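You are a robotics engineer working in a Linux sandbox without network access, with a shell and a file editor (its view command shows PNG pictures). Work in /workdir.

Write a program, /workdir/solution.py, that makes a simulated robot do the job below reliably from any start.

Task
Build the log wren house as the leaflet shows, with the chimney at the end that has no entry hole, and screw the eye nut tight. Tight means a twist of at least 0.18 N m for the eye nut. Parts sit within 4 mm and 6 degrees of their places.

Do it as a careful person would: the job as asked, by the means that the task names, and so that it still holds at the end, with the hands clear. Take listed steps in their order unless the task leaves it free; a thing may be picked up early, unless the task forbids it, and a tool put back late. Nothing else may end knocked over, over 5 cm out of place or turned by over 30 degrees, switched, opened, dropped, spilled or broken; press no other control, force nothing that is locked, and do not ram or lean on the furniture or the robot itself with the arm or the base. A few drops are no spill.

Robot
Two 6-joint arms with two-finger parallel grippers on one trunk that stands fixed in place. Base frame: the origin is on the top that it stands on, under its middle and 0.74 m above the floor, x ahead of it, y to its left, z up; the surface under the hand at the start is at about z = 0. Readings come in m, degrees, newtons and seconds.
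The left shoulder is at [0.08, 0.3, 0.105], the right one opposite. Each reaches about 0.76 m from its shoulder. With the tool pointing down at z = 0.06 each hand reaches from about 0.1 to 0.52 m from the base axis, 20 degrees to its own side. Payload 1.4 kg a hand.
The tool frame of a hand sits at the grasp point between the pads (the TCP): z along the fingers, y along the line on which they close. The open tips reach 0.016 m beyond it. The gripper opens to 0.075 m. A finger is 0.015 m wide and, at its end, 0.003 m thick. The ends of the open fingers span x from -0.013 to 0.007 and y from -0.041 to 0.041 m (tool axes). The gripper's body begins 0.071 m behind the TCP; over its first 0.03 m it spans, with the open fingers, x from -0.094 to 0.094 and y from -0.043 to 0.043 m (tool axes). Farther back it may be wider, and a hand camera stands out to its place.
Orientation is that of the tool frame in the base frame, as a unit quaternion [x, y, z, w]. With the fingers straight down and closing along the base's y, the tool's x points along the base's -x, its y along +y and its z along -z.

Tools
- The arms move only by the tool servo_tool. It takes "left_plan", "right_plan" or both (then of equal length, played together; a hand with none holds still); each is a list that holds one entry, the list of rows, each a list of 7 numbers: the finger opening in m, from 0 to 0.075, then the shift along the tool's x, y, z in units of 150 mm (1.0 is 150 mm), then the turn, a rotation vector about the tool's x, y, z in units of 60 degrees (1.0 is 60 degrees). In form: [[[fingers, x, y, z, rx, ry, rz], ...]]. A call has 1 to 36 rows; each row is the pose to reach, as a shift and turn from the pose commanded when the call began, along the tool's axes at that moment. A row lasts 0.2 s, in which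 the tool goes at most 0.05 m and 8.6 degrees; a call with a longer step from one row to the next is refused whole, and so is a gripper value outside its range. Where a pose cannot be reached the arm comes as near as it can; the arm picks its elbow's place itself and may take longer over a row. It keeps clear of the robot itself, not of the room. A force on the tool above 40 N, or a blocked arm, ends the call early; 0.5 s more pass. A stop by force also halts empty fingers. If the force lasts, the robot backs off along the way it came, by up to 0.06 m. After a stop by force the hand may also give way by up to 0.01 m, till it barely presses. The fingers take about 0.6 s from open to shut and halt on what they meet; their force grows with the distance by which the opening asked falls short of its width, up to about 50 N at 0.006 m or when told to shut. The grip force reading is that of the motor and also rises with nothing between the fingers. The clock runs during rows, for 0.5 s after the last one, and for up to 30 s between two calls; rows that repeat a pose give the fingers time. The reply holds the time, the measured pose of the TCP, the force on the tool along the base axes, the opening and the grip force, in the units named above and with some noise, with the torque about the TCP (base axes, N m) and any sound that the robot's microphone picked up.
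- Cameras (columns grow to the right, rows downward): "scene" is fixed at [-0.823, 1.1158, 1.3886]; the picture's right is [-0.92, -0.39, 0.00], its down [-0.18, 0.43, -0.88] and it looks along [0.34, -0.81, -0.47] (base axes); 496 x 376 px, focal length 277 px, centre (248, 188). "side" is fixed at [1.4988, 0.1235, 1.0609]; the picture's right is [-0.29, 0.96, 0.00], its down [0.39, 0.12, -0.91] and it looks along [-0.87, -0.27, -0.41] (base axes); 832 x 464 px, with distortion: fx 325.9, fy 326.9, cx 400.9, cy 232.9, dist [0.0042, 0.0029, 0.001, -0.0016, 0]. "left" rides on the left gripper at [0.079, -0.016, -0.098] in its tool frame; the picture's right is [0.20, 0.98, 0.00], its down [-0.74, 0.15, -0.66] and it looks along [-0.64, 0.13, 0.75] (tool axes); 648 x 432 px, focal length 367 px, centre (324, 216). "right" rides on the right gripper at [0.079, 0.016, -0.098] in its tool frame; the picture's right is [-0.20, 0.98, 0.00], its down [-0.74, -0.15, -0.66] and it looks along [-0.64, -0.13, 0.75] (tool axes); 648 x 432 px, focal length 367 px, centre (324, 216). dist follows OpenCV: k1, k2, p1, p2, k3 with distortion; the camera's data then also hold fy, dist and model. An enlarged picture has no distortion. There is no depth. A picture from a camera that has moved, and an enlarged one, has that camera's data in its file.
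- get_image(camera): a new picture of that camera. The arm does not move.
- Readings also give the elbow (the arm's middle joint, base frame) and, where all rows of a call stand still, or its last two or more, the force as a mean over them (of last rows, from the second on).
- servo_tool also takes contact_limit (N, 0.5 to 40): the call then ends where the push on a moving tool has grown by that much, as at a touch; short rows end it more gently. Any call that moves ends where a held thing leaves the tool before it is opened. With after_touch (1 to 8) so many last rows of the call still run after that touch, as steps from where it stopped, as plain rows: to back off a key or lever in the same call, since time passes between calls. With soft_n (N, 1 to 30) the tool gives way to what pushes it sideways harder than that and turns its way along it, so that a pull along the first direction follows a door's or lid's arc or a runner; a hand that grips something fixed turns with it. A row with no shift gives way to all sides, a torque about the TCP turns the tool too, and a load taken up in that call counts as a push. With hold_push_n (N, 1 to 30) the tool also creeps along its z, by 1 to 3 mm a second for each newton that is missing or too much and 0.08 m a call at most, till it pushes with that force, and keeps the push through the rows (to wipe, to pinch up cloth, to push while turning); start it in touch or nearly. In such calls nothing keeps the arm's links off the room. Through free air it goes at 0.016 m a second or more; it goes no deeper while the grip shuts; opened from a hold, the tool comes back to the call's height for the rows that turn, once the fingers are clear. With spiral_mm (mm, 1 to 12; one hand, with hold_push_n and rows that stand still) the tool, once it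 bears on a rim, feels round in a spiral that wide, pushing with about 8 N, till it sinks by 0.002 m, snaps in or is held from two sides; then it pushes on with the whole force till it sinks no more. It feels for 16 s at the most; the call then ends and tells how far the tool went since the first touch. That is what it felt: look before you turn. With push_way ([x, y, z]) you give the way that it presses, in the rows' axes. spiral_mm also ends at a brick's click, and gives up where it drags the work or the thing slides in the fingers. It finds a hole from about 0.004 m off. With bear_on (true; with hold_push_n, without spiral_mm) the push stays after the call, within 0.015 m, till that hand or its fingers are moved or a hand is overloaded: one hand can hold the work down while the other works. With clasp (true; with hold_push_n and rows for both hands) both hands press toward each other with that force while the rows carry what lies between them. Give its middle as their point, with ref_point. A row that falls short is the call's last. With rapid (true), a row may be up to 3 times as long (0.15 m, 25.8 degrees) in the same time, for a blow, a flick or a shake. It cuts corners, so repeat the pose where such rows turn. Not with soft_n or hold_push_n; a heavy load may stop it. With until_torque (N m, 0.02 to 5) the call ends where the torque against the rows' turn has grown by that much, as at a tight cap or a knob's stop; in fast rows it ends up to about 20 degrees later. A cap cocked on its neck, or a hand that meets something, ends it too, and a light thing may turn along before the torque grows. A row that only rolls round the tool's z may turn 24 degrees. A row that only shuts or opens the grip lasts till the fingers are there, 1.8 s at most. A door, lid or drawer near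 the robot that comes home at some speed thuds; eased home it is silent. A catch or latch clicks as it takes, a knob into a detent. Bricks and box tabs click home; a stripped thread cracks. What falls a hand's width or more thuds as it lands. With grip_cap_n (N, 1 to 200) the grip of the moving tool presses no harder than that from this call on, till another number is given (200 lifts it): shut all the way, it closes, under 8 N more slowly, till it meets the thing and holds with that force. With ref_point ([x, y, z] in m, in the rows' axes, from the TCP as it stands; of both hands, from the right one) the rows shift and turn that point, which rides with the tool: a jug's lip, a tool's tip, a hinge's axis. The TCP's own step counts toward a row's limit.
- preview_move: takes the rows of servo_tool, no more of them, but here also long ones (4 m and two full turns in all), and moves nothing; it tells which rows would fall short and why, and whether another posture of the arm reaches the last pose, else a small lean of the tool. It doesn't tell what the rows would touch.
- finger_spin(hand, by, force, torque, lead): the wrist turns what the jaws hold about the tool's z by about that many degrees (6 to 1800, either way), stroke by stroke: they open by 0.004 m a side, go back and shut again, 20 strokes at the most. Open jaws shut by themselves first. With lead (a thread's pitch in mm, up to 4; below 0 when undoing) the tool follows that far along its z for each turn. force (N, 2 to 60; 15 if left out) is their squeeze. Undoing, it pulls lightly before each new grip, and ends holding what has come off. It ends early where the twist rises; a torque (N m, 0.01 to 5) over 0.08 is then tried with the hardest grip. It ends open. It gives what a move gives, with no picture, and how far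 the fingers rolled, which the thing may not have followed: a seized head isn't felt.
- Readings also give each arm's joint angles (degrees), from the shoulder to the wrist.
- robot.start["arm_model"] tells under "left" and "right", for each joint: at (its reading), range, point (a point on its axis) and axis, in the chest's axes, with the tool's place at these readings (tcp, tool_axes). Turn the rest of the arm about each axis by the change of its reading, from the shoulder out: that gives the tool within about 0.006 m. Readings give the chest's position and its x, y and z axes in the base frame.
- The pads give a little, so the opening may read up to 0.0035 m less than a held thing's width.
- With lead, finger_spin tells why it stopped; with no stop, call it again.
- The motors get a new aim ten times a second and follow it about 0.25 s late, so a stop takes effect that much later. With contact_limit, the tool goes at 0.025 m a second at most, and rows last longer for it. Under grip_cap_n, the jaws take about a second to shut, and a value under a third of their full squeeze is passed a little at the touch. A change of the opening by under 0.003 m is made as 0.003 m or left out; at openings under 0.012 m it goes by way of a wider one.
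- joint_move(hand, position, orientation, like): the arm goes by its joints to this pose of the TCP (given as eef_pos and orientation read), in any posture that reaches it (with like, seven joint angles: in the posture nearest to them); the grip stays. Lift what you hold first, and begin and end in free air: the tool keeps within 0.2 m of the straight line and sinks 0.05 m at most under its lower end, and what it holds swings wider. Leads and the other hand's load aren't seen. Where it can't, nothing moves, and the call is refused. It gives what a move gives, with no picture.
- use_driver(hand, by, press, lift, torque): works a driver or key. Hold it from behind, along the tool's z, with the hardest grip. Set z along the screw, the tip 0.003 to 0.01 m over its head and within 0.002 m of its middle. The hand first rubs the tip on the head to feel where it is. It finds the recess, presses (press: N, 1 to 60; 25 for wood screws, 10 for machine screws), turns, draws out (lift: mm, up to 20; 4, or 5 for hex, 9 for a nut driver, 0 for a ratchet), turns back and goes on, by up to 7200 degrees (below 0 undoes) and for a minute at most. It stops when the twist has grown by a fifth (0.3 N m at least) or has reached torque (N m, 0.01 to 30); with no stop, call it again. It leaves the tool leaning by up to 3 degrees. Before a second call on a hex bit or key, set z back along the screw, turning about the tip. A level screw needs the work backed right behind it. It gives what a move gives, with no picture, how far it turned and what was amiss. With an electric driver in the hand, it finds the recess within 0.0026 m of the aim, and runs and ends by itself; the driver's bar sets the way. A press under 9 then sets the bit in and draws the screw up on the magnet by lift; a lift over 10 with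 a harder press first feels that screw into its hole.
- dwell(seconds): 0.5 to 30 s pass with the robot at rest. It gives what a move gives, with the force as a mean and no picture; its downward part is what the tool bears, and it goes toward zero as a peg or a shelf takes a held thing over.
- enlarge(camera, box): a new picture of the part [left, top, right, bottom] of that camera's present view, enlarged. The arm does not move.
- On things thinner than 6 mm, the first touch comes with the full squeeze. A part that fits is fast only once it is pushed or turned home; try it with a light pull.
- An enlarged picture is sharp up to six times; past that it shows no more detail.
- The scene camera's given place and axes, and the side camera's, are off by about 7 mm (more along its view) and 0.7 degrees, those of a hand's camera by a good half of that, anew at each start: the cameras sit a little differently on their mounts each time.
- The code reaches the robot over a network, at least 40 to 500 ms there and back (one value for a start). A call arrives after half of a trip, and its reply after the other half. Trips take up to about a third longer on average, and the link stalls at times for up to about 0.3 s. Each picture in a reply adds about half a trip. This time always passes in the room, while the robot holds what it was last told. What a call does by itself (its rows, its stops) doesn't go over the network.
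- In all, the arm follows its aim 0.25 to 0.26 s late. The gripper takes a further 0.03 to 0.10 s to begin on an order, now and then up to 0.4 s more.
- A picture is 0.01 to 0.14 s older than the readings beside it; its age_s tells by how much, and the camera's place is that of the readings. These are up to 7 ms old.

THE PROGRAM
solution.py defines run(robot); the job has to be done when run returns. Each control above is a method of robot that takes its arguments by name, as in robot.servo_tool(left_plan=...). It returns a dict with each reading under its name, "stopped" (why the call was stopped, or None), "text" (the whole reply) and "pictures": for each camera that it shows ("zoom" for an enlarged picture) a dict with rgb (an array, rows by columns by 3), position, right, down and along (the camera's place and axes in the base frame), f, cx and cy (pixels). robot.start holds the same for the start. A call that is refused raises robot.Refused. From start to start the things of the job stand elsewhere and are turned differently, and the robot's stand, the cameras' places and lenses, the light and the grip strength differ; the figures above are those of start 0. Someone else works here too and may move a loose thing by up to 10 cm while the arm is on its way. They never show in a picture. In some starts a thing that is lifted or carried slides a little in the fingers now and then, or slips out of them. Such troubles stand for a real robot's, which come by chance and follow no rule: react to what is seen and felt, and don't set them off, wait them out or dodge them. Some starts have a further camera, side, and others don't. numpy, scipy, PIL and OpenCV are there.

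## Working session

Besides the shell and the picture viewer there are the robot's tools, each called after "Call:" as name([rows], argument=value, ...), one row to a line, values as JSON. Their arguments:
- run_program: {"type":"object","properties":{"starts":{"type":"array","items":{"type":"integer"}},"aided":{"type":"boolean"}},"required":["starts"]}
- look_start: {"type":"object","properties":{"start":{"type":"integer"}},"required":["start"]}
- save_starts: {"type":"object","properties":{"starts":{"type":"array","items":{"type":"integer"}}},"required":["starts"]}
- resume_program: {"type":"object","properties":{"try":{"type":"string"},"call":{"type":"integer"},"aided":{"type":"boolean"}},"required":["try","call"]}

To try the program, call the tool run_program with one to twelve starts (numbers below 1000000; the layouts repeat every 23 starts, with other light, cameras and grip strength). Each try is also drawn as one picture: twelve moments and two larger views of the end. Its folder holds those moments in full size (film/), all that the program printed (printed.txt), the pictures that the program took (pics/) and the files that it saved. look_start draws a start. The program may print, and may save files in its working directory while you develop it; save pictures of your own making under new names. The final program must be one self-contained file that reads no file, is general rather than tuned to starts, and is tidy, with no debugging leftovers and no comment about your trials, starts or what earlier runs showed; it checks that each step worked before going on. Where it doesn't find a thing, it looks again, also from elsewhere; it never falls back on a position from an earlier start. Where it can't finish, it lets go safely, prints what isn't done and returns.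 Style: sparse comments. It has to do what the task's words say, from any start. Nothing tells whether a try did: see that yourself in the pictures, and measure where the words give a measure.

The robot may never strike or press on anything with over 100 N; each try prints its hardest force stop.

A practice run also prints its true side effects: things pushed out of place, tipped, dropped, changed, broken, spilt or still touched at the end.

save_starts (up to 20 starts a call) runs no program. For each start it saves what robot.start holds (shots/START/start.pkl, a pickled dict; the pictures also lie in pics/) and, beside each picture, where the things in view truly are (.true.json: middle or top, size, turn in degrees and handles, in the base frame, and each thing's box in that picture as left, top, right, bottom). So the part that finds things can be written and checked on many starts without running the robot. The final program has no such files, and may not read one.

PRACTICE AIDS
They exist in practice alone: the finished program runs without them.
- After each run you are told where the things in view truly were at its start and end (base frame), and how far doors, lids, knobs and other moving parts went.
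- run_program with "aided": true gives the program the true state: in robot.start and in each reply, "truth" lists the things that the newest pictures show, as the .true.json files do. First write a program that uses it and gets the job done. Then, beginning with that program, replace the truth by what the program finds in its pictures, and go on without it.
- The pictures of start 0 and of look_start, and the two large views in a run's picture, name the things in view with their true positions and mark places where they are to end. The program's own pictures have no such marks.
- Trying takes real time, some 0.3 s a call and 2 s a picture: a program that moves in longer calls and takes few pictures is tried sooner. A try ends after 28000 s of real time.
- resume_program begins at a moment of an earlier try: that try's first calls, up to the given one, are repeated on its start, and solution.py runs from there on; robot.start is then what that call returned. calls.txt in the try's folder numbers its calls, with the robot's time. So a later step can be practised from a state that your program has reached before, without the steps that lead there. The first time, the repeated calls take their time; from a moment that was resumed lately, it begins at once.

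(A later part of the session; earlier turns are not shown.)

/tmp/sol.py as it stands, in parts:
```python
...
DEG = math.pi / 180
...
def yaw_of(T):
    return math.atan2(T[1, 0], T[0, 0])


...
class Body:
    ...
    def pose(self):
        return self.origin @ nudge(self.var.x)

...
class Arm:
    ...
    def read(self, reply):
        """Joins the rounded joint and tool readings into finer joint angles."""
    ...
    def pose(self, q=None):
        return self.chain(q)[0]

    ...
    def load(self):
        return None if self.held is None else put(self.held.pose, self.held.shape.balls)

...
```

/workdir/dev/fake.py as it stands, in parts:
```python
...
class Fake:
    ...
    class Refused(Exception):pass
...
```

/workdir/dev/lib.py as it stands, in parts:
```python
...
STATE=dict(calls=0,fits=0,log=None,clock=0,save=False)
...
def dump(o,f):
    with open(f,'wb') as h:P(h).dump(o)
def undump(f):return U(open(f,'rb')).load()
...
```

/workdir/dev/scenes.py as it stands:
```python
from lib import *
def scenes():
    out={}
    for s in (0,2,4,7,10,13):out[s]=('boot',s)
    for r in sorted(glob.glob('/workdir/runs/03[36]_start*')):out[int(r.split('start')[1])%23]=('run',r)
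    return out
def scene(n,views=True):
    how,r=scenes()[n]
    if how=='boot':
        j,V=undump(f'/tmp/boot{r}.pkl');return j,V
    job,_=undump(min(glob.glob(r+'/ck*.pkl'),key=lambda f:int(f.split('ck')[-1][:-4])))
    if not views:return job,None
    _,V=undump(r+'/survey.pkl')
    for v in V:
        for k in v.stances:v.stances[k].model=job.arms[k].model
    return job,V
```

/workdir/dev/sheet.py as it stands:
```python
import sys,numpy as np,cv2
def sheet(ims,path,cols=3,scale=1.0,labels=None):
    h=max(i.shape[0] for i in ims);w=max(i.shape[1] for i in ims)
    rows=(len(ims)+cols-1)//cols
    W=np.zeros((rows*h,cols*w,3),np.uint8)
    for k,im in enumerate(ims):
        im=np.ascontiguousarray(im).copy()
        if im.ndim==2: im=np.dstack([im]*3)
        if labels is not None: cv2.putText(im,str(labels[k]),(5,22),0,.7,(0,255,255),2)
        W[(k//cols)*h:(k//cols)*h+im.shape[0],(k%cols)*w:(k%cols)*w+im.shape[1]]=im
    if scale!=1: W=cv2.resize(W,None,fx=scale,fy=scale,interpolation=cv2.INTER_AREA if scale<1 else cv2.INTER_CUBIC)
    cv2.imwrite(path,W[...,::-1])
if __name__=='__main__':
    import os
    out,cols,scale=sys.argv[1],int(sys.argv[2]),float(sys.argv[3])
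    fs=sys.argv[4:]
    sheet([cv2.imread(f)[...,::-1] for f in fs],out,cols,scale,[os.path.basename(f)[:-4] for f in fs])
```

```bash
cd /workdir && cat runs/048_start21/printed.txt; echo ------; cat runs/048_start165/printed.txt; ls runs/048_start21; cat dev/t49.py dev/t60.py; cat dev/mk.py
```

```text
Stopped: no grasp takes the chimney to its place
Not done: fitting 1 x chimney, fitting 1 x eye nut, tightening the eye nut
------
Stopped: no grasp takes the nut to its place
Not done: fitting 1 x eye nut, tightening the eye nut
calls.txt
film
film.png
pics
printed.txt
solution.py
from lib import *
from fake import Fake
import lib
for n in map(int,sys.argv[1:]):
  for seed in range(int(os.environ.get('N',1))):
    job=undump(f'/tmp/scene{n}.pkl');job.robot=Fake();costs=[];job.clearings=[2,4,6,9,12];job.suspects=[];job.tight=False;job.doubt=0;job.random=np.random.default_rng(seed);t0=time.time()
    rng=np.random.default_rng(seed)
    if seed:
        for b in job.loose():b.set(shift(*rng.normal(size=2)*.002,0)@b.pose@flat(0,0,rng.normal()*.02*(b.kind!='nut')))
    lib.note=lambda what,*a:costs.append(a[1]) if a[0]=='cost' else None
    line=[]
    def move(body,arm,k,meeting,goal):
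        line.append((body.kind[:2] if not callable(goal) or meeting else '')+f'{costs[-1]:.0f}'+('R' if meeting else '')+('' if callable(goal) else 'd'))
        if callable(goal):body.set(goal());job.accept(body,goal)
        else:body.set(goal)
    job.move=move
    try:
        while len(job.built)<19 and len(line)<30:job.advance()
    except Setback as e:line.append('X '+str(e))
    print(n,seed,' '.join(line),f'({time.time()-t0:.0f}s)',flush=True)
from lib import *
from fake import Fake
import lib
kind=sys.argv[1];rest=RESTS[kind][int(sys.argv[2])];upto=dict(roof=14,ridge=16,chimney=17,nut=18,plain=12,entry=12,log=7)[kind]
for n in map(int,sys.argv[3:]):
    job=undump(f'/tmp/scene{n}.pkl');job.robot=Fake();costs=[];job.clearings=[];t0=time.time()
    lib.note=lambda what,*a:costs.append(a[1]) if a[0]=='cost' else None
    while len(job.built)<upto:
        k,aim=job.vacancies(len(job.built))[0];b=next(b for b in job.loose() if b.kind==k);b.set(aim());job.accept(b,aim)
    body=next(b for b in job.loose() if b.kind==kind);rng=np.random.default_rng(n)
    for b in job.loose():
        if b.kind==kind and b is not body:job.bodies.remove(b)
    for spot in job.spots(body,300,(rest[0]*rng.choice([1,-1]),rest[1]))[::37][:5]:
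        body.set(spot);line=[];job.doubt=0
        aims=[aim for k,aim in job.vacancies(upto) if k==kind]
        for _ in range(5):
            try:
                b,arm,k,meeting,goal=job.plan([body],aims)
            except NoWay:
                line.append('X');job.doubt+=1;continue
            line.append(f'{costs[-1]:.0f}'+('R' if meeting else '')+('' if callable(goal) else 'd'))
            if callable(goal):break
            body.set(goal)
        print(n,spot[:2,3],'%.0f'%(yaw_of(spot)/DEG),' '.join(line),f'({time.time()-t0:.0f}s)',flush=True)
"""mk.py NAME [body]: dev solution.py on a snapshot of src."""
import sys,shutil
name=sys.argv[1];shutil.rmtree(f'/workdir/snap/{name}',ignore_errors=True);shutil.copytree('/workdir/src',f'/workdir/snap/{name}')
body=sys.argv[2] if len(sys.argv)>2 else 'lib.run(robot)'
open('/workdir/solution.py','w').write(f'''import sys,os;sys.path.insert(0,'/workdir/dev');os.environ['SRC']='/workdir/snap/{name}'
import lib
from lib import *
def run(robot):
    begin(robot)
    try:
        {body}
    except Exception: say(traceback.format_exc())
''')
```

```bash
cd /workdir && cat dev/lib.py dev/fake.py; cat dev/pics.py; grep -n "RESTS\b" src/d_detect.py | head; sed -n 1,40p src/d_detect.py; ls runs/048_start165/pics | tail -70 | head -80; tail -60 runs/048_start165/calls.txt | cut -c1-200
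```

```text
import os
os.environ['OMP_NUM_THREADS']=os.environ['OPENBLAS_NUM_THREADS']='1'
import glob,pickle,sys,time,copy,traceback
STATE=dict(calls=0,fits=0,log=None,clock=0,save=False)
def fmt(a):
    return ' '.join(f'{x:.2f}' if isinstance(x,(float,np.floating)) or (isinstance(x,np.ndarray) and x.ndim==0) else str(x) for x in a)
def say(*a):
    t=f"[{STATE['calls']} {STATE['clock']:.0f}s] "+fmt(a)
    if STATE['log']:print(t,file=STATE['log'],flush=True)
    else:print(t)
def note(what,*a):
    if what=='call':
        STATE['calls']+=1;STATE['clock']=a[2].get('clock',STATE['clock']);STATE['reply']=a[2] if 'clock' in a[2] else STATE.get('reply')
        if 'truth' in a[2]:STATE['truth']=a[2]['truth']
        if a[2].get('stopped'):say('STOPPED',a[0],a[2]['stopped'])
        for l in a[2].get('text','').split('\n'):
            if l and not l.startswith(('clock','left_','right_','chest','head pan','left joints','right joints','stops so far','stopped in row')) and 'clock' in a[2]:say('  TEXT',l[:200])
    elif what=='log':
        if not str(a[0]).startswith(('  guess','   settle','sight','fingers')) or STATE['calls']>45:say(*a)
    elif what=='plan':
        job,b,arm,k,aim,meeting=a;G=HOLDS[b.kind].reaches[k];T=aim() if callable(aim) else aim;job.robot.shut=HOLDS[b.kind].widths[k]-.001
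        if meeting:say('RELAY',b.kind,arm.name,meeting[1][:3,3]*1e3,rotvec(meeting[1])/DEG,meeting[0],HOLDS[b.kind].grasps[meeting[0]][:3,3]*1e3)
        say('PLAN' if callable(aim) else 'DETOUR',len(job.built),b.kind,b.pose[:3,3],arm.name,G[:3,3]*1e3,'lean',math.acos(-G[2,2])/DEG,'roll',math.asin(G[2,1])/DEG,T[:3,3]*1e3,arm.model.joints(T@HOLDS[b.kind].grasps[k])/DEG)
    elif what=='checkpoint':
        if STATE['save']:checkpoint(a[0])
    elif what=='search':
        if STATE['save']:dump((a[0],pack(a[1]),STATE.get('truth')),f"search{STATE['calls']}.pkl")
    elif what=='views':
        if STATE['save']:dump(a,'survey.pkl')
    elif what=='measure':
        rig,views,loose,marks,scores=a;STATE['fits']+=1;k=STATE['calls']
        say(' fit',*[f"{b.kind} {scores[b]:.2f} d={b.var.x[:3]*1e3} {b.var.x[3:]/DEG}" for b in loose[:2]],'|'+' '.join(f'{scores[b]:.2f}' for b in loose[2:]),*([f'marks {np.mean([scores[b] for b in marks]):.2f}']+[f'{views[0].stances[v.side].slack.x/DEG}' for v in views[:2]] if marks and views else []))
        if STATE['save']:
            dump((pack(views),loose,marks,rig.bodies),f'fit{k}.pkl')
def pack(views):
    W=[]
    for v in views:
        w=copy.copy(v);w.rgb=cv2.imencode('.jpg',v.rgb,[cv2.IMWRITE_JPEG_QUALITY,96])[1];W.append(w)
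    return W
def unpack(W):
    for w in W:w.rgb=cv2.imdecode(w.rgb,1)
    return W
for _f in sorted(glob.glob(os.environ.get('SRC','/workdir/src')+'/*.py')):
    exec(compile(open(_f).read(),_f,'exec'))
sys.path.insert(0,'/workdir/dev')
from sheet import sheet
np.set_printoptions(precision=2,suppress=True,linewidth=200)
class P(pickle.Pickler):
    def persistent_id(s,o):
        if isinstance(o,Shape):return next(k for k,v in SHAPES.items() if v is o)
        if o is STATE.get('robot',s) or type(o).__name__=='Fake':return 'robot'
        if getattr(o,'__name__','')=='<lambda>':return 'robot'
class U(pickle.Unpickler):
    def persistent_load(s,k):return STATE.get('robot') if k=='robot' else SHAPES[k]
def dump(o,f):
    with open(f,'wb') as h:P(h).dump(o)
def undump(f):return U(open(f,'rb')).load()
def loadfit(run,k):
    W,loose,marks,bodies=undump(glob.glob(f'/workdir/runs/{run}*')[0]+f'/fit{k}.pkl')
    for w in W:w.rgb=cv2.imdecode(w.rgb,1)
    return W,loose,marks,bodies
def begin(robot):STATE.update(robot=robot,log=open('log.txt','w'),save=True)
def checkpoint(job):dump((job,STATE['calls']),f"ck{STATE['calls']}.pkl");say('CHECKPOINT cpu',time.process_time())
def restore(run,k):
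    job,STATE['calls']=undump(glob.glob(f'/workdir/runs/{run}*')[0]+f'/ck{k}.pkl');return job
def draw(view,bodies,others=(),up=1,edges=None):
    im=cv2.resize(view.rgb,None,fx=up,fy=up,interpolation=cv2.INTER_CUBIC) if up!=1 else view.rgb.copy()
    bl=Blockers(view,[*bodies,*others])
    for b in bodies:
        e=Edges(view,b,bl,1.2*MM,limit=2000)
        if not e.count: continue
        a=e.agreement()
        for p,k in zip((e.uv+.5)*up-.5,a):
            cv2.circle(im,tuple(np.round(p*16).astype(int).tolist()),12,(0,255,0) if k>.3 else (0,120,255),-1,cv2.LINE_AA,4)
    return im
def readq(side,r):
    a=np.delete(r[('left','right')[side<0]+'_joint angles'],2)*DEG
    return np.array([-side*a[0],a[1],a[2],a[3],side*(a[4]-math.pi/2),-side*a[5]])
def known1(job):
    for s,x in pickle.load(open('/workdir/dev/cal1f.pkl','rb')).items():job.arms[s].model.var.x=x
    job.bodies=[Body(k,p) for k,p in pickle.load(open('/workdir/dev/scene1.pkl','rb'))[0]]
    job.fixtures.append(Body('leaflet',flat(.6028,.055,-3.7*DEG)))
from lib import *
class Fake:
    """Kinematic stand-in for dry runs."""
    class Refused(Exception):pass
    def __init__(s):
        s.T={1:frame(DOWN,(.4,.297,.13)),-1:frame(DOWN,(.4,-.297,.13))};s.w={1:.075,-1:.075};s.t=0;s.start=s.reply();s.job=None
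    def twist(s):return 0
    def squeeze(s):return 0
    def reply(s):
        r=dict(clock=s.t,stopped=None,text='')
        for k,n in((1,'left'),(-1,'right')):
            q=inverse(k,s.T[k])/DEG
            r.update({n+'_joint angles':np.insert(q*(-k,1,1,1,k,-k)+(0,0,0,0,90,0),2,0),n+'_eef_pos':s.T[k][:3,3],n+'_orientation':Rotation.from_matrix(s.T[k][:3,:3]).as_quat(),n+'_grip_width':s.w[k],n+'_ft_torque':[0,0,s.twist()],n+'_grip_force':s.squeeze()})
        return r
    def servo_tool(s,**kw):
        for k,n in((1,'left'),(-1,'right')):
            if n+'_plan' in kw:
                T0=s.T[k];rows=kw[n+'_plan'][0];assert len(rows)<=36
                for r in rows:
                    T=T0@frame(rot(np.array(r[4:])*60*DEG),np.array(r[1:4])*.15);d,a=gap(T,s.T[k]);assert d<.05 and a<8.6*DEG,(d,a/DEG);s.T[k]=T
                    s.w[k]=r[0] if r[0]>0 else s.closing(k)
                s.t+=.2*len(rows)+.8
        return s.reply()
    def closing(s,k):return getattr(s,'shut',.02)
    def joint_move(s,hand,position,orientation,like):
        s.T[1 if hand=='left' else -1]=frame(Rotation.from_quat(orientation).as_matrix(),position);s.t+=1;return s.reply()
    def get_image(s,camera):return dict(pictures={camera:dict(rgb=np.zeros((432,648,3),np.uint8),f=366.9,cx=324,cy=216)})
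    def enlarge(s,camera,box):return dict(pictures=dict(zoom=dict(rgb=np.zeros((432,648,3),np.uint8),f=366.9,cx=324,cy=216)))
    def dwell(s,seconds):s.t+=seconds;return s.reply()
from lib import *
d=glob.glob(f'/workdir/runs/{sys.argv[1]}*')[0];a,b=map(int,sys.argv[2:4]);cols=int(sys.argv[4]) if len(sys.argv)>4 else 5
P=sorted(glob.glob(d+'/pics/*.png'),key=lambda f:int(os.path.basename(f).split('_')[0]))
P=[f for f in P if a<=int(os.path.basename(f).split('_')[0])<=b]
sheet([cv2.resize(cv2.imread(f)[...,::-1],(648,432)).copy() for f in P],'/workdir/v/a.png',cols,3/cols,[os.path.basename(f) for f in P])
6:RESTS = dict(log=[(0, 0), (90, 0)], plain=[(0, 0), (90, 0)], entry=[(0, 0), (90, 0)], roof=[(0, 0), (161, 0)],
233:        rests, random, middle = RESTS[self.kind], self.random, self.shape.middle
# ---------------------------------------------------------------- finding parts by colour and outline

COLOUR = dict(base="wood", cleats="wood", log="wood", ridge="wood", plain="red", entry="red", roof="green", nut="brass",
              chimney="stone", leaflet="paper")
# Roll and pitch (degrees) with which each kind can lie on the table; the usual one first.
RESTS = dict(log=[(0, 0), (90, 0)], plain=[(0, 0), (90, 0)], entry=[(0, 0), (90, 0)], roof=[(0, 0), (161, 0)],
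             ridge=[(0, 0), (90, 0), (180, -4.5)], chimney=[(0, 0), (90, 0)], nut=[(103, 0), (0, 0)], leaflet=[(0, 0)])
TWINS = dict(log=[EX * math.pi / 2], ridge=[EZ * math.pi])


def ramp(x, low, high):
    return np.clip((x - low) / (high - low), 0, 1)


def chroma(rgb):
    """Redness, yellowness and brightness as logarithms."""
    mix = np.array([[1, 0, 0.3], [-1, 1, 0.5], [0, -1, 0.2]], np.float32)
    return np.log(cv2.GaussianBlur(rgb.astype(np.float32), (0, 0), 0.9) + 3) @ mix


def ground(view, pixels, height=0.0):
    """Where the sight lines of pixels meet a level plane."""
    C = view.camera()[0]
    rays = np.insert((pixels - view.centre) / view.f, 2, 1, axis=-1) @ C[:3, :3].T
    return C[:3, 3] + rays * ((C[2, 3] - height) / np.maximum(-rays[..., 2], 0.05))[..., None]


class Table:
    """The table's colour in each camera, and its extent."""

    def __init__(self, views):
        self.low, self.high = np.array([-0.06, -0.4]), np.array([0.78, 0.4])
        self.colours = {side: self.colour([v for v in views if v.side == side]) for side in (1, -1)}

    def uncovered(self, view, stride=4):
        """The pixels in which the table shows, with whatever lies on it."""
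        size = view.size // stride
        points = ground(view, (np.mgrid[:size[0], :size[1]].T.reshape(-1, 2) + 0.5) * stride - 0.5)
        free = ((points[:, :2] > self.low) & (points[:, :2] < self.high)).all(1)
        free[free] = ~Blockers(view, []).hide(points[free])
554_zoom.json
554_zoom.png
557_left.json
557_left.png
558_zoom.json
558_zoom.png
561_right.json
561_right.png
568_right.json
568_right.png
576_right.json
576_right.png
577_zoom.json
577_zoom.png
582_right.json
582_right.png
583_zoom.json
583_zoom.png
586_right.json
586_right.png
587_zoom.json
587_zoom.png
590_right.json
590_right.png
597_right.json
597_right.png
600_right.json
600_right.png
601_zoom.json
601_zoom.png
607_right.json
607_right.png
608_zoom.json
608_zoom.png
611_right.json
611_right.png
612_zoom.json
612_zoom.png
615_left.json
615_left.png
621_left.json
621_left.png
631_left.json
631_left.png
635_right.json
635_right.png
638_right.json
638_right.png
641_left.json
641_left.png
644_right.json
644_right.png
647_right.json
647_right.png
651_right.json
651_right.png
654_right.json
654_right.png
657_right.json
657_right.png
660_right.json
660_right.png
663_right.json
663_right.png
666_right.json
666_right.png
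669_right.json
669_right.png
672_right.json
672_right.png
569 975.7 s servo_tool
570 977.5 s servo_tool
571 977.5 s get_image
572 981.3 s joint_move
573 983.6 s servo_tool
574 984.8 s servo_tool
575 986.6 s servo_tool
576 988.5 s servo_tool
577 990.2 s joint_move
578 992.8 s servo_tool
579 994.0 s servo_tool
580 994.1 s get_image
581 996.9 s joint_move
582 1003.1 s servo_tool
583 1004.0 s servo_tool
584 1004.0 s get_image
585 1006.4 s joint_move
586 1009.5 s servo_tool
587 1009.6 s get_image
588 1012.0 s joint_move
589 1017.2 s servo_tool
590 1017.2 s get_image
591 1022.2 s joint_move
592 1028.5 s servo_tool
593 1028.6 s get_image
594 1031.0 s joint_move
595 1032.4 s servo_tool
596 1032.4 s get_image
597 1034.8 s joint_move
598 1037.3 s servo_tool
599 1037.4 s get_image
600 1039.5 s joint_move
601 1041.5 s servo_tool
602 1041.5 s get_image
603 1043.5 s joint_move
604 1045.0 s servo_tool
605 1045.1 s get_image
606 1046.8 s joint_move
607 1048.4 s servo_tool
608 1048.4 s get_image
609 1050.3 s joint_move
610 1051.8 s servo_tool
611 1051.9 s get_image
612 1053.8 s joint_move
613 1055.3 s servo_tool
614 1055.4 s get_image
615 1057.2 s joint_move
616 1058.7 s servo_tool
617 1058.8 s get_image
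618 1060.7 s joint_move
619 1062.5 s servo_tool
620 1062.5 s get_image
621 1063.8 s joint_move
622 1067.8 s servo_tool
623 1069.2 s joint_move
624 1074.0 s servo_tool
625 1074.8 s joint_move
626 1075.9 s servo_tool
627 1076.7 s joint_move
628 1077.8 s servo_tool
```

Call:
save_starts(starts=[20,21,22])

```text
shots/20: start.pkl, pics/000_scene.true.json, pics/000_right.true.json, pics/000_left.true.json, pics/000_side.true.json
shots/21: start.pkl, pics/000_scene.true.json, pics/000_right.true.json, pics/000_left.true.json, pics/000_side.true.json
shots/22: start.pkl, pics/000_scene.true.json, pics/000_right.true.json, pics/000_left.true.json, pics/000_side.true.json
```

```bash
cd /workdir && python dev/pics.py 048_start165 607 660 4; cat shots/21/pics/000_scene.true.json | python -c "
import json,sys
d=json.load(sys.stdin)
for t in (d if isinstance(d,list) else d.get('things',d)):print(t)
" | cut -c1-260; ls /tmp/scene*.pkl; grep -l "scene{" dev/*.py
```

```text
{'name': 'notched log', 'centre': [0.162, 0.105, 0.011], 'size': [0.16, 0.021, 0.022], 'yaw': -128.0, 'tilt': 0, 'foot_top_z': [0.0, 0.022], 'box': [200, 239, 241, 277]}
{'name': 'notched log', 'centre': [0.264, 0.172, 0.011], 'size': [0.16, 0.021, 0.022], 'yaw': -98.0, 'tilt': 0, 'foot_top_z': [0.0, 0.022], 'box': [180, 221, 227, 234]}
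{'name': 'notched log', 'centre': [0.318, 0.161, 0.011], 'size': [0.16, 0.021, 0.022], 'yaw': -95.0, 'tilt': 0, 'foot_top_z': [0.0, 0.022], 'box': [187, 209, 231, 220]}
{'name': 'notched log', 'centre': [0.368, 0.17, 0.011], 'size': [0.16, 0.021, 0.022], 'yaw': -92.0, 'tilt': 0, 'foot_top_z': [0.0, 0.022], 'box': [187, 199, 230, 207]}
{'name': 'notched log', 'centre': [0.169, -0.233, 0.011], 'size': [0.16, 0.021, 0.022], 'yaw': -77.0, 'tilt': 0, 'foot_top_z': [0.0, 0.022], 'box': [302, 249, 353, 266]}
{'name': 'notched log', 'centre': [0.436, 0.218, 0.011], 'size': [0.16, 0.021, 0.022], 'yaw': -89.0, 'tilt': 0, 'foot_top_z': [0.0, 0.022], 'box': [179, 186, 220, 192]}
{'name': 'notched log', 'centre': [0.491, 0.197, 0.011], 'size': [0.16, 0.021, 0.022], 'yaw': -89.0, 'tilt': 0, 'foot_top_z': [0.0, 0.022], 'box': [187, 176, 226, 182]}
{'name': 'notched log', 'centre': [0.267, -0.228, 0.011], 'size': [0.16, 0.021, 0.022], 'yaw': -105.0, 'tilt': 0, 'foot_top_z': [0.0, 0.022], 'box': [295, 221, 345, 238]}
{'name': 'notched log', 'centre': [0.536, -0.267, 0.011], 'size': [0.16, 0.021, 0.022], 'yaw': 20.0, 'tilt': 0, 'foot_top_z': [0.0, 0.022], 'box': [304, 159, 328, 189]}
{'name': 'notched log', 'centre': [0.333, -0.226, 0.011], 'size': [0.16, 0.021, 0.022], 'yaw': -88.0, 'tilt': 0, 'foot_top_z': [0.0, 0.022], 'box': [292, 210, 338, 216]}
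{'name': 'notched log', 'centre': [0.381, -0.207, 0.011], 'size': [0.16, 0.021, 0.022], 'yaw': -87.0, 'tilt': 0, 'foot_top_z': [0.0, 0.022], 'box': [286, 199, 330, 206]}
{'name': 'notched log', 'centre': [0.43, -0.223, 0.011], 'size': [0.16, 0.021, 0.022], 'yaw': -90.0, 'tilt': 0, 'foot_top_z': [0.0, 0.022], 'box': [289, 189, 331, 196]}
{'name': 'entry gable', 'centre': [0.535, 0.166, 0.035], 'size': [0.16, 0.021, 0.069], 'yaw': 93.0, 'tilt': 0, 'foot_top_z': [0.0, 0.069], 'box': [197, 161, 234, 176]}
{'name': 'plain gable', 'centre': [0.527, -0.083, 0.035], 'size': [0.16, 0.021, 0.069], 'yaw': 112.0, 'tilt': 0, 'foot_top_z': [0.0, 0.069], 'box': [255, 163, 291, 182]}
{'name': 'roof board', 'centre': [0.315, 0.333, 0.011], 'size': [0.105, 0.18, 0.021], 'yaw': -87.0, 'tilt': 0, 'foot_top_z': [0.0, 0.021], 'box': [140, 195, 182, 239]}
{'name': 'roof board', 'centre': [0.336, -0.383, 0.011], 'size': [0.105, 0.18, 0.021], 'yaw': -94.0, 'tilt': 0, 'foot_top_z': [0.0, 0.021], 'box': [338, 194, 376, 238]}
/tmp/scene0.pkl
/tmp/scene1.pkl
/tmp/scene10.pkl
/tmp/scene11.pkl
/tmp/scene12.pkl
/tmp/scene13.pkl
/tmp/scene14.pkl
/tmp/scene15.pkl
/tmp/scene16.pkl
/tmp/scene17.pkl
/tmp/scene18.pkl
/tmp/scene19.pkl
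/tmp/scene2.pkl
/tmp/scene3.pkl
/tmp/scene4.pkl
/tmp/scene5.pkl
/tmp/scene6.pkl
/tmp/scene7.pkl
/tmp/scene8.pkl
/tmp/scene9.pkl
dev/t47.py
dev/t48.py
dev/t49.py
dev/t50.py
dev/t60.py
dev/tele.py
```

View /workdir/v/a.png

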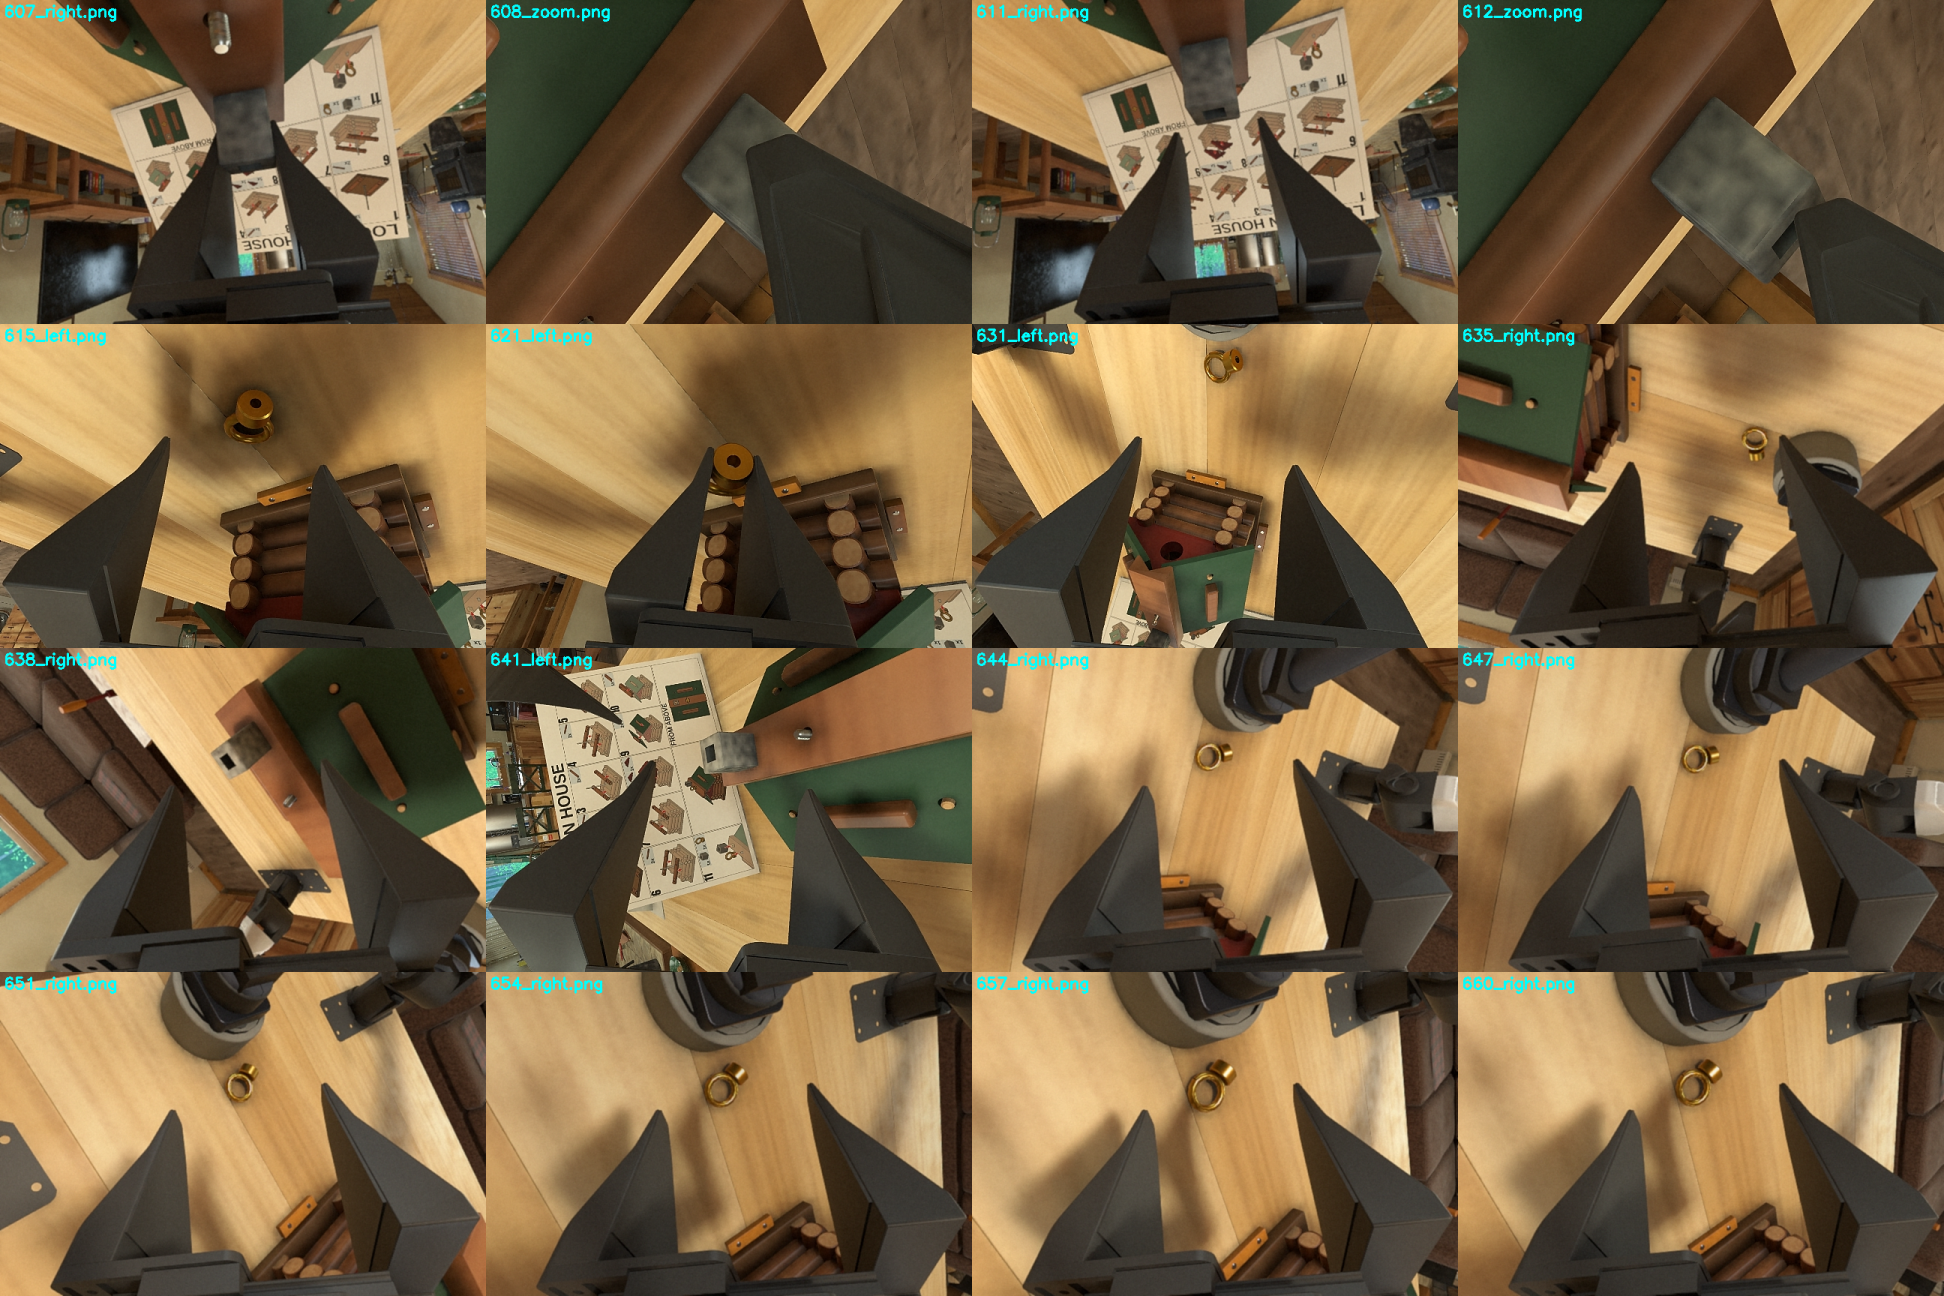

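```bash
cd /workdir && cat dev/t47.py; ls runs/048_start165/pics | sed -n '1,0p'; cat runs/048_start165/pics/621_left.json | cut -c1-600; echo; cat runs/048_start165/pics/631_left.json | cut -c1-600; echo;  cat runs/048_start165/pics/615_left.json | cut -c1-600; echo; sed -n 553,572p runs/048_start165/calls.txt; head -3 runs/048_start165/calls.txt
```

```text
from lib import *
from fake import Fake
import lib
for n in map(int,sys.argv[1:]):
    job=undump(f'/tmp/scene{n}.pkl');job.robot=Fake();costs=[]
    lib.note=lambda what,*a:costs.append(a[1]) if a[0]=='cost' else None
    def cost(*a,**k):
        try:p=job.plan(*a,**k)
        except Setback:return 'X',None
        return f'{costs[-1]:.0f}'+('R' if p[3] else '' if callable(p[4]) else 'd'),p
    line=[];small={k:[] for k in('nut','chimney')}
    for step in range(19):
        w=job.vacancies(step);kind=[k for k,_ in w if any(b.kind==k for b in job.loose())][0]
        if step in(0,2,4,6,8,10):
            for k in small:
                b=[b for b in job.bodies if b.kind==k]
                small[k].append(f"{min(job.taking(a,b[0],b[0].pose,0).min() for a in job.arms.values()):.0f}")
        parts,aims=[b for b in job.loose() if b.kind==kind],[a for k,a in w if k==kind]
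        c,p=cost(parts,aims);line.append(c)
        b=p[0] if p else parts[0];aim=p[4] if p and callable(p[4]) else aims[0]
        b.set(aim());job.accept(b,aim)
    print(n,' '.join(line),small,flush=True)
000_left.json
{"position": [0.0631, 0.0579, 0.1414], "right": [0.5543, 0.8305, -0.056], "down": [0.488, -0.2697, 0.8301], "along": [0.6743, -0.4874, -0.5548], "f": 366.9, "cx": 324.0, "cy": 216.0, "age_s": 0.101}

{"position": [-0.0108, 0.0921, 0.2879], "right": [0.037, 0.9328, -0.3585], "down": [0.7467, 0.2126, 0.6303], "along": [0.6642, -0.291, -0.6887], "f": 366.9, "cx": 324.0, "cy": 216.0, "age_s": 0.093}

{"position": [0.0637, 0.0641, 0.1426], "right": [0.6053, 0.793, -0.0694], "down": [0.4728, -0.288, 0.8328], "along": [0.6404, -0.5369, -0.5492], "f": 366.9, "cx": 324.0, "cy": 216.0, "age_s": 0.096}

553 946.5 s servo_tool
554 948.9 s servo_tool
555 950.7 s servo_tool
556 952.0 s servo_tool
557 952.1 s get_image
558 952.2 s enlarge
559 954.0 s servo_tool
560 956.0 s servo_tool
561 956.0 s get_image
562 956.1 s enlarge
563 962.3 s joint_move
564 969.1 s servo_tool
565 969.1 s get_image
566 971.3 s servo_tool
567 973.0 s servo_tool
568 974.6 s servo_tool
569 975.7 s servo_tool
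570 977.5 s servo_tool
571 977.5 s get_image
572 981.3 s joint_move
1 0.8 s joint_move
2 4.5 s servo_tool
3 4.6 s get_image
```

```bash
cd /workdir && cat dev/tele.py; grep -l "tmp/scene" dev/* | head -20; ls dev | tr '\n' ' '; python - <<'E'
import json,glob
seen={}
for f in sorted(glob.glob('/workdir/shots/21/pics/*.true.json')):
    d=json.load(open(f))
    for t in (d if isinstance(d,list) else d.get('things',d)):
        seen[(t['name'],tuple(t.get('centre',t.get('top',[]))))]=t
for k,t in seen.items():
    if 'log' not in k[0]:print({a:b for a,b in t.items() if a!='box'})
E
```

```text
from scenes import *
from fake import Fake
def load(n,seed=0):
    j,V=undump(f'/tmp/sv{n}.pkl')
    if j.missing:j,V=scene(n)
    job=Job(Fake())
    for k in job.arms:job.arms[k].model=j.arms[k].model
    job.bodies,job.base,job.cleats,job.table=j.bodies,j.base,j.cleats,j.table
    for b in job.bodies:
        b.askew=False;b.aim=None
        if b.kind=='entry':b.kind,b.shape='plain',SHAPES['plain']
    job.fixtures+=[Body("easel", b.pose) for b in job.bodies if b.kind == "leaflet"];job.tell_gables(V);job.ready=True
    job.random=np.random.default_rng(seed)
    return job
if __name__=='__main__':
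    for n in range(20):
        job=load(n);job.robot=None;dump(job,f'/tmp/scene{n}.pkl')
dev/t47.py
dev/t48.py
dev/t49.py
dev/t50.py
dev/t52.py
dev/t53.py
dev/t60.py
dev/tele.py
__pycache__ boot.py build.py cal.py cal1.pkl cal1f.pkl cal2.pkl cal6.pkl dimfit.py ed.py ends.py ev.sh f.sh fake.py fitkin.py gen2.py genviews.py genviews2.py grip_views.pkl guard.pkl guard.py guardfit.py kin.py kin0.py layouts.py lib.py mech.py mk.py nut1.py nut2.py nut3.py pics.py plane.py plot.py scene1.pkl scenes.py sfm.py sheet.py show.py spy.py stress.py sum.py t1.py t10.py t11.py t12.py t13.py t14.py t15.py t16.py t17.py t18.py t19.py t2.py t20.py t21.py t22.py t23.py t24.py t25.py t26.py t27.py t28.py t29.py t3.py t30.py t31.py t32.py t33.py t34.py t35.py t36.py t37.py t38.py t39.py t4.py t40.py t41.py t42.py t43.py t44.py t45.py t46.py t47.py t48.py t49.py t5.py t50.py t51.py t52.py t53.py t54.py t55.py t56.py t57.py t58.py t59.py t6.py t60.py t61.py t62.py t63.py t64.py t65.py t66.py t67.py t7.py t8.py t9.py tele.py truecam.py views.pkl wreck.py {'name': 'entry gable', 'centre': [0.535, 0.166, 0.035], 'size': [0.16, 0.021, 0.069], 'yaw': 93.0, 'tilt': 0, 'foot_top_z': [0.0, 0.069]}
{'name': 'plain gable', 'centre': [0.527, -0.083, 0.035], 'size': [0.16, 0.021, 0.069], 'yaw': 112.0, 'tilt': 0, 'foot_top_z': [0.0, 0.069]}
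{'name': 'roof board', 'centre': [0.315, 0.333, 0.011], 'size': [0.105, 0.18, 0.021], 'yaw': -87.0, 'tilt': 0, 'foot_top_z': [0.0, 0.021]}
{'name': 'roof board', 'centre': [0.336, -0.383, 0.011], 'size': [0.105, 0.18, 0.021], 'yaw': -94.0, 'tilt': 0, 'foot_top_z': [0.0, 0.021]}grep: dev/__pycache__: Is a directory
```

```bash
cd /workdir && python dev/mk.py a49 "job=Job(robot);job.survey();checkpoint(job)" && cat solution.py
```

```text
import sys,os;sys.path.insert(0,'/workdir/dev');os.environ['SRC']='/workdir/snap/a49'
import lib
from lib import *
def run(robot):
    begin(robot)
    try:
        job=Job(robot);job.survey();checkpoint(job)
    except Exception: say(traceback.format_exc())
```

Call:
run_program(starts=[20,21,22])

```text
start 20: the program ran to its end; ended at 146 s after 58 calls; force stops 0; side effects: none; picture: runs/050_start20/film.png
truly, at the start (base frame, m): notched log middle [0.144, 0.147, 0.011], turned 173.0 degrees; notched log middle [0.279, 0.222, 0.011], turned -92.0 degrees; notched log middle [0.33, 0.22, 0.011], turned -89.0 degrees; notched log middle [0.377, 0.216, 0.011], turned -96.0 degrees; notched log middle [0.155, -0.162, 0.011], turned 136.0 degrees; notched log middle [0.435, 0.256, 0.011], turned -90.0 degrees; notched log middle [0.503, 0.25, 0.011], turned -75.0 degrees; notched log middle [0.27, -0.172, 0.011], turned -85.0 degrees; notched log middle [0.483, -0.181, 0.011], turned -86.0 degrees; notched log middle [0.329, -0.176, 0.011], turned -88.0 degrees; notched log middle [0.38, -0.17, 0.011], turned -89.0 degrees; notched log middle [0.428, -0.166, 0.011], turned -97.0 degrees; entry gable middle [0.589, 0.362, 0.035], turned 72.0 degrees; plain gable middle [0.502, 0.027, 0.035],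 turned -105.0 degrees; roof board middle [0.305, 0.375, 0.011], turned -89.0 degrees; roof board middle [0.294, -0.331, 0.011], turned -88.0 degrees
truly, at the end (base frame, m): notched log middle [0.144, 0.147, 0.011], turned 173.0 degrees; notched log middle [0.279, 0.222, 0.011], turned -92.0 degrees; notched log middle [0.33, 0.22, 0.011], turned -89.0 degrees; notched log middle [0.377, 0.216, 0.011], turned -96.0 degrees; notched log middle [0.155, -0.162, 0.011], turned 136.0 degrees; notched log middle [0.435, 0.256, 0.011], turned -90.0 degrees; notched log middle [0.503, 0.25, 0.011], turned -75.0 degrees; notched log middle [0.27, -0.172, 0.011], turned -85.0 degrees; notched log middle [0.483, -0.181, 0.011], turned -86.0 degrees; notched log middle [0.329, -0.176, 0.011], turned -88.0 degrees; notched log middle [0.38, -0.17, 0.011], turned -89.0 degrees; notched log middle [0.428, -0.166, 0.011], turned -97.0 degrees; entry gable middle [0.589, 0.362, 0.035], turned 72.0 degrees; plain gable middle [0.502, 0.027, 0.035], turned -105.0 degrees; roof board middle [0.305, 0.375, 0.011], turned -89.0 degrees; roof board middle [0.294, -0.331, 0.011], turned -88.0 degrees

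start 21: the program ran to its end; ended at 130 s after 58 calls; force stops 0; side effects: none; picture: runs/050_start21/film.png
truly, at the start (base frame, m): notched log middle [0.162, 0.105, 0.011], turned -128.0 degrees; notched log middle [0.264, 0.172, 0.011], turned -98.0 degrees; notched log middle [0.318, 0.161, 0.011], turned -95.0 degrees; notched log middle [0.368, 0.17, 0.011], turned -92.0 degrees; notched log middle [0.169, -0.233, 0.011], turned -77.0 degrees; notched log middle [0.436, 0.218, 0.011], turned -89.0 degrees; notched log middle [0.491, 0.197, 0.011], turned -89.0 degrees; notched log middle [0.267, -0.228, 0.011], turned -105.0 degrees; notched log middle [0.536, -0.267, 0.011], turned 20.0 degrees; notched log middle [0.333, -0.226, 0.011], turned -88.0 degrees; notched log middle [0.381, -0.207, 0.011], turned -87.0 degrees; notched log middle [0.43, -0.223, 0.011], turned -90.0 degrees; entry gable middle [0.535, 0.166, 0.035], turned 93.0 degrees; plain gable middle [0.527, -0.083, 0.035], turned 112.0 degrees; roof board middle [0.315, 0.333, 0.011], turned -87.0 degrees; roof board middle [0.336, -0.383, 0.011], turned -94.0 degrees
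truly, at the end (base frame, m): notched log middle [0.162, 0.105, 0.011], turned -128.0 degrees; notched log middle [0.264, 0.172, 0.011], turned -98.0 degrees; notched log middle [0.318, 0.161, 0.011], turned -95.0 degrees; notched log middle [0.368, 0.17, 0.011], turned -92.0 degrees; notched log middle [0.169, -0.233, 0.011], turned -77.0 degrees; notched log middle [0.436, 0.218, 0.011], turned -89.0 degrees; notched log middle [0.491, 0.197, 0.011], turned -89.0 degrees; notched log middle [0.267, -0.228, 0.011], turned -105.0 degrees; notched log middle [0.536, -0.267, 0.011], turned 20.0 degrees; notched log middle [0.333, -0.226, 0.011], turned -88.0 degrees; notched log middle [0.381, -0.207, 0.011], turned -87.0 degrees; notched log middle [0.43, -0.223, 0.011], turned -90.0 degrees; entry gable middle [0.535, 0.166, 0.035], turned 93.0 degrees; plain gable middle [0.527, -0.083, 0.035], turned 112.0 degrees; roof board middle [0.315, 0.333, 0.011], turned -87.0 degrees; roof board middle [0.336, -0.383, 0.011], turned -94.0 degrees

start 22: the program ran to its end; ended at 100 s after 52 calls; force stops 0; side effects: none; picture: runs/050_start22/film.png
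truly, at the start (base frame, m): notched log middle [0.07, 0.122, 0.011], turned -32.0 degrees; notched log middle [0.247, 0.215, 0.011], turned -86.0 degrees; notched log middle [0.32, 0.214, 0.011], turned -78.0 degrees; notched log middle [0.378, 0.213, 0.011], turned -88.0 degrees; notched log middle [0.181, -0.167, 0.011], turned -77.0 degrees; notched log middle [0.441, 0.217, 0.011], turned -78.0 degrees; notched log middle [0.544, 0.172, 0.011], turned -95.0 degrees; notched log middle [0.243, -0.158, 0.011], turned -90.0 degrees; notched log middle [0.536, -0.177, 0.011], turned -69.0 degrees; notched log middle [0.284, -0.162, 0.011], turned -89.0 degrees; notched log middle [0.348, -0.156, 0.011], turned -89.0 degrees; notched log middle [0.455, -0.185, 0.011], turned -95.0 degrees; entry gable middle [0.591, 0.413, 0.035], turned 14.0 degrees; plain gable middle [0.467, 0.003, 0.035], turned -80.0 degrees; roof board middle [0.359, 0.389, 0.011], turned -99.0 degrees; roof board middle [0.317, -0.321, 0.011], turned -90.0 degrees
truly, at the end (base frame, m): notched log middle [0.07, 0.122, 0.011], turned -32.0 degrees; notched log middle [0.247, 0.215, 0.011], turned -86.0 degrees; notched log middle [0.32, 0.214, 0.011], turned -78.0 degrees; notched log middle [0.378, 0.213, 0.011], turned -88.0 degrees; notched log middle [0.181, -0.167, 0.011], turned -77.0 degrees; notched log middle [0.441, 0.217, 0.011], turned -78.0 degrees; notched log middle [0.544, 0.172, 0.011], turned -95.0 degrees; notched log middle [0.243, -0.158, 0.011], turned -90.0 degrees; notched log middle [0.536, -0.177, 0.011], turned -69.0 degrees; notched log middle [0.284, -0.162, 0.011], turned -89.0 degrees; notched log middle [0.348, -0.156, 0.011], turned -89.0 degrees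; notched log middle [0.455, -0.185, 0.011], turned -95.0 degrees; entry gable middle [0.591, 0.413, 0.035], turned 14.0 degrees; plain gable middle [0.467, 0.003, 0.035], turned -80.0 degrees; roof board middle [0.359, 0.389, 0.011], turned -99.0 degrees; roof board middle [0.317, -0.321, 0.011], turned -90.0 degrees
```

```bash
cd /workdir/dev && cat > t70.py <<'E'
from lib import *
for n in (20,21,22):
    f=glob.glob(f'/workdir/runs/050_start{n}/ck*.pkl')[0]
    job,_=undump(f);job.robot=None;dump(job,f'/tmp/scene{n}.pkl')
    print(n,[(b.kind,b.pose[:2,3].round(3).tolist(),round(yaw_of(b.pose)/DEG)) for b in job.bodies if b.kind in('base','nut','chimney','ridge','leaflet')])
E
python t70.py; (python t49.py 20 22 & N=3 python t49.py 21; wait)
```

```text
Traceback (most recent call last):
  File "/workdir/dev/t70.py", line 4, in <module>
    job,_=undump(f);job.robot=None;dump(job,f'/tmp/scene{n}.pkl')
          ~~~~~~^^^
  File "/workdir/dev/lib.py", line 57, in undump
    def undump(f):return U(open(f,'rb')).load()
                         ~~~~~~~~~~~~~~~~~~~~^^
AttributeError: Can't get attribute 'Refused' on <module '__main__' from '/workdir/dev/t70.py'>
Traceback (most recent call last):
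  File "/workdir/dev/t49.py", line 6, in <module>
    job=undump(f'/tmp/scene{n}.pkl');job.robot=Fake();costs=[];job.clearings=[2,4,6,9,12];job.suspects=[];job.tight=False;job.doubt=0;job.random=np.random.default_rng(seed);t0=time.time()
  File "/workdir/dev/lib.py", line 57, in undump
    def undump(f):return U(open(f,'rb')).load()
                           ~~~~^^^^^^^^
FileNotFoundError: [Errno 2] No such file or directory: '/tmp/scene21.pkl'
Traceback (most recent call last):
  File "/workdir/dev/t49.py", line 6, in <module>
    job=undump(f'/tmp/scene{n}.pkl');job.robot=Fake();costs=[];job.clearings=[2,4,6,9,12];job.suspects=[];job.tight=False;job.doubt=0;job.random=np.random.default_rng(seed);t0=time.time()
  File "/workdir/dev/lib.py", line 57, in undump
    def undump(f):return U(open(f,'rb')).load()
                           ~~~~^^^^^^^^
FileNotFoundError: [Errno 2] No such file or directory: '/tmp/scene20.pkl'
```

```bash
cd /workdir/dev && python - <<'E'
import re
s=open('lib.py').read()
s=s.replace("""class U(pickle.Unpickler):
""","""class Refused(Exception):pass
class U(pickle.Unpickler):
    def find_class(s,m,n):
        if n.endswith('Refused'):return getattr(STATE.get('robot'),'Refused',Refused)
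        return super().find_class(m,n)
""")
open('lib.py','w').write(s)
E
python t70.py; (python t49.py 20 22 & N=3 python t49.py 21; wait)
```

```text
20 [('base', [0.335, 0.026], 0), ('leaflet', [0.616, 0.014], 10), ('ridge', [0.615, -0.287], -20), ('chimney', [0.193, 0.036], -54), ('nut', [0.171, -0.029], -93)]
21 [('base', [0.336, -0.025], 0), ('leaflet', [0.592, 0.038], -1), ('ridge', [0.562, -0.384], -10), ('chimney', [0.216, -0.082], 80), ('nut', [0.158, -0.09], -78)]
22 [('base', [0.336, 0.026], 0), ('leaflet', [0.623, -0.042], 4), ('ridge', [0.611, -0.33], 4), ('chimney', [0.164, 0.032], -156), ('nut', [0.15, -0.043], 98)]
20 0 2 2 2 2 2 2 2 2 2 3 2 2 2 2 0 0 3 5 nu17R (43s)
21 0 2 2 2 2 2 2 2 2 3 3 3 4 2 2 0 0 3 ch6d 2 nu17R (55s)
22 0 2 3 2 2 2 3 2 2 3 4 3 lo9d 3 2 1 0 0 3 2 nu9d 4 (47s)
21 1 2 2 2 2 2 2 2 2 3 3 3 4 2 2 0 0 3 ch7d 2 nu17R (50s)
21 2 2 2 2 2 2 2 2 2 3 3 4 4 2 2 0 0 3 ch6d 2 nu17R (51s)
```

```bash
cd /workdir && python dev/pics.py 048_start21 690 720 4; tail -62 runs/048_start21/calls.txt | awk '{printf "%s:%s:%s ", $1,$2,substr($4,1,5)}'
```

```text
634:1105.9:enlar 635:1123.6:joint 636:1130.9:servo 637:1132.3:servo 638:1133.2:servo 639:1133.3:get_i 640:1135.2:servo 641:1137.1:servo 642:1138.7:servo 643:1140.0:servo 644:1141.1:servo 645:1143.1:servo 646:1145.0:servo 647:1148.2:joint 648:1152.3:servo 649:1153.6:servo 650:1153.8:get_i 651:1156.2:joint 652:1158.8:servo 653:1159.0:get_i 654:1164.0:joint 655:1169.0:servo 656:1169.2:get_i 657:1172.8:joint 658:1174.9:servo 659:1175.1:get_i 660:1178.5:joint 661:1181.8:servo 662:1182.0:get_i 663:1183.9:joint 664:1185.9:servo 665:1186.1:get_i 666:1188.1:joint 667:1189.9:servo 668:1190.1:get_i 669:1192.2:joint 670:1193.8:servo 671:1194.0:get_i 672:1196.0:joint 673:1198.2:servo 674:1198.4:get_i 675:1200.4:joint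 676:1202.3:servo 677:1202.4:get_i 678:1204.9:joint 679:1207.5:servo 680:1207.6:get_i 681:1209.5:joint 682:1211.4:servo 683:1211.5:get_i 684:1213.7:joint 685:1215.6:servo 686:1215.7:get_i 687:1217.1:joint 688:1223.4:servo 689:1226.7:joint 690:1234.0:servo 691:1235.7:servo 692:1236.6:joint 693:1237.9:servo 694:1238.7:joint 695:1240.0:servo 
```

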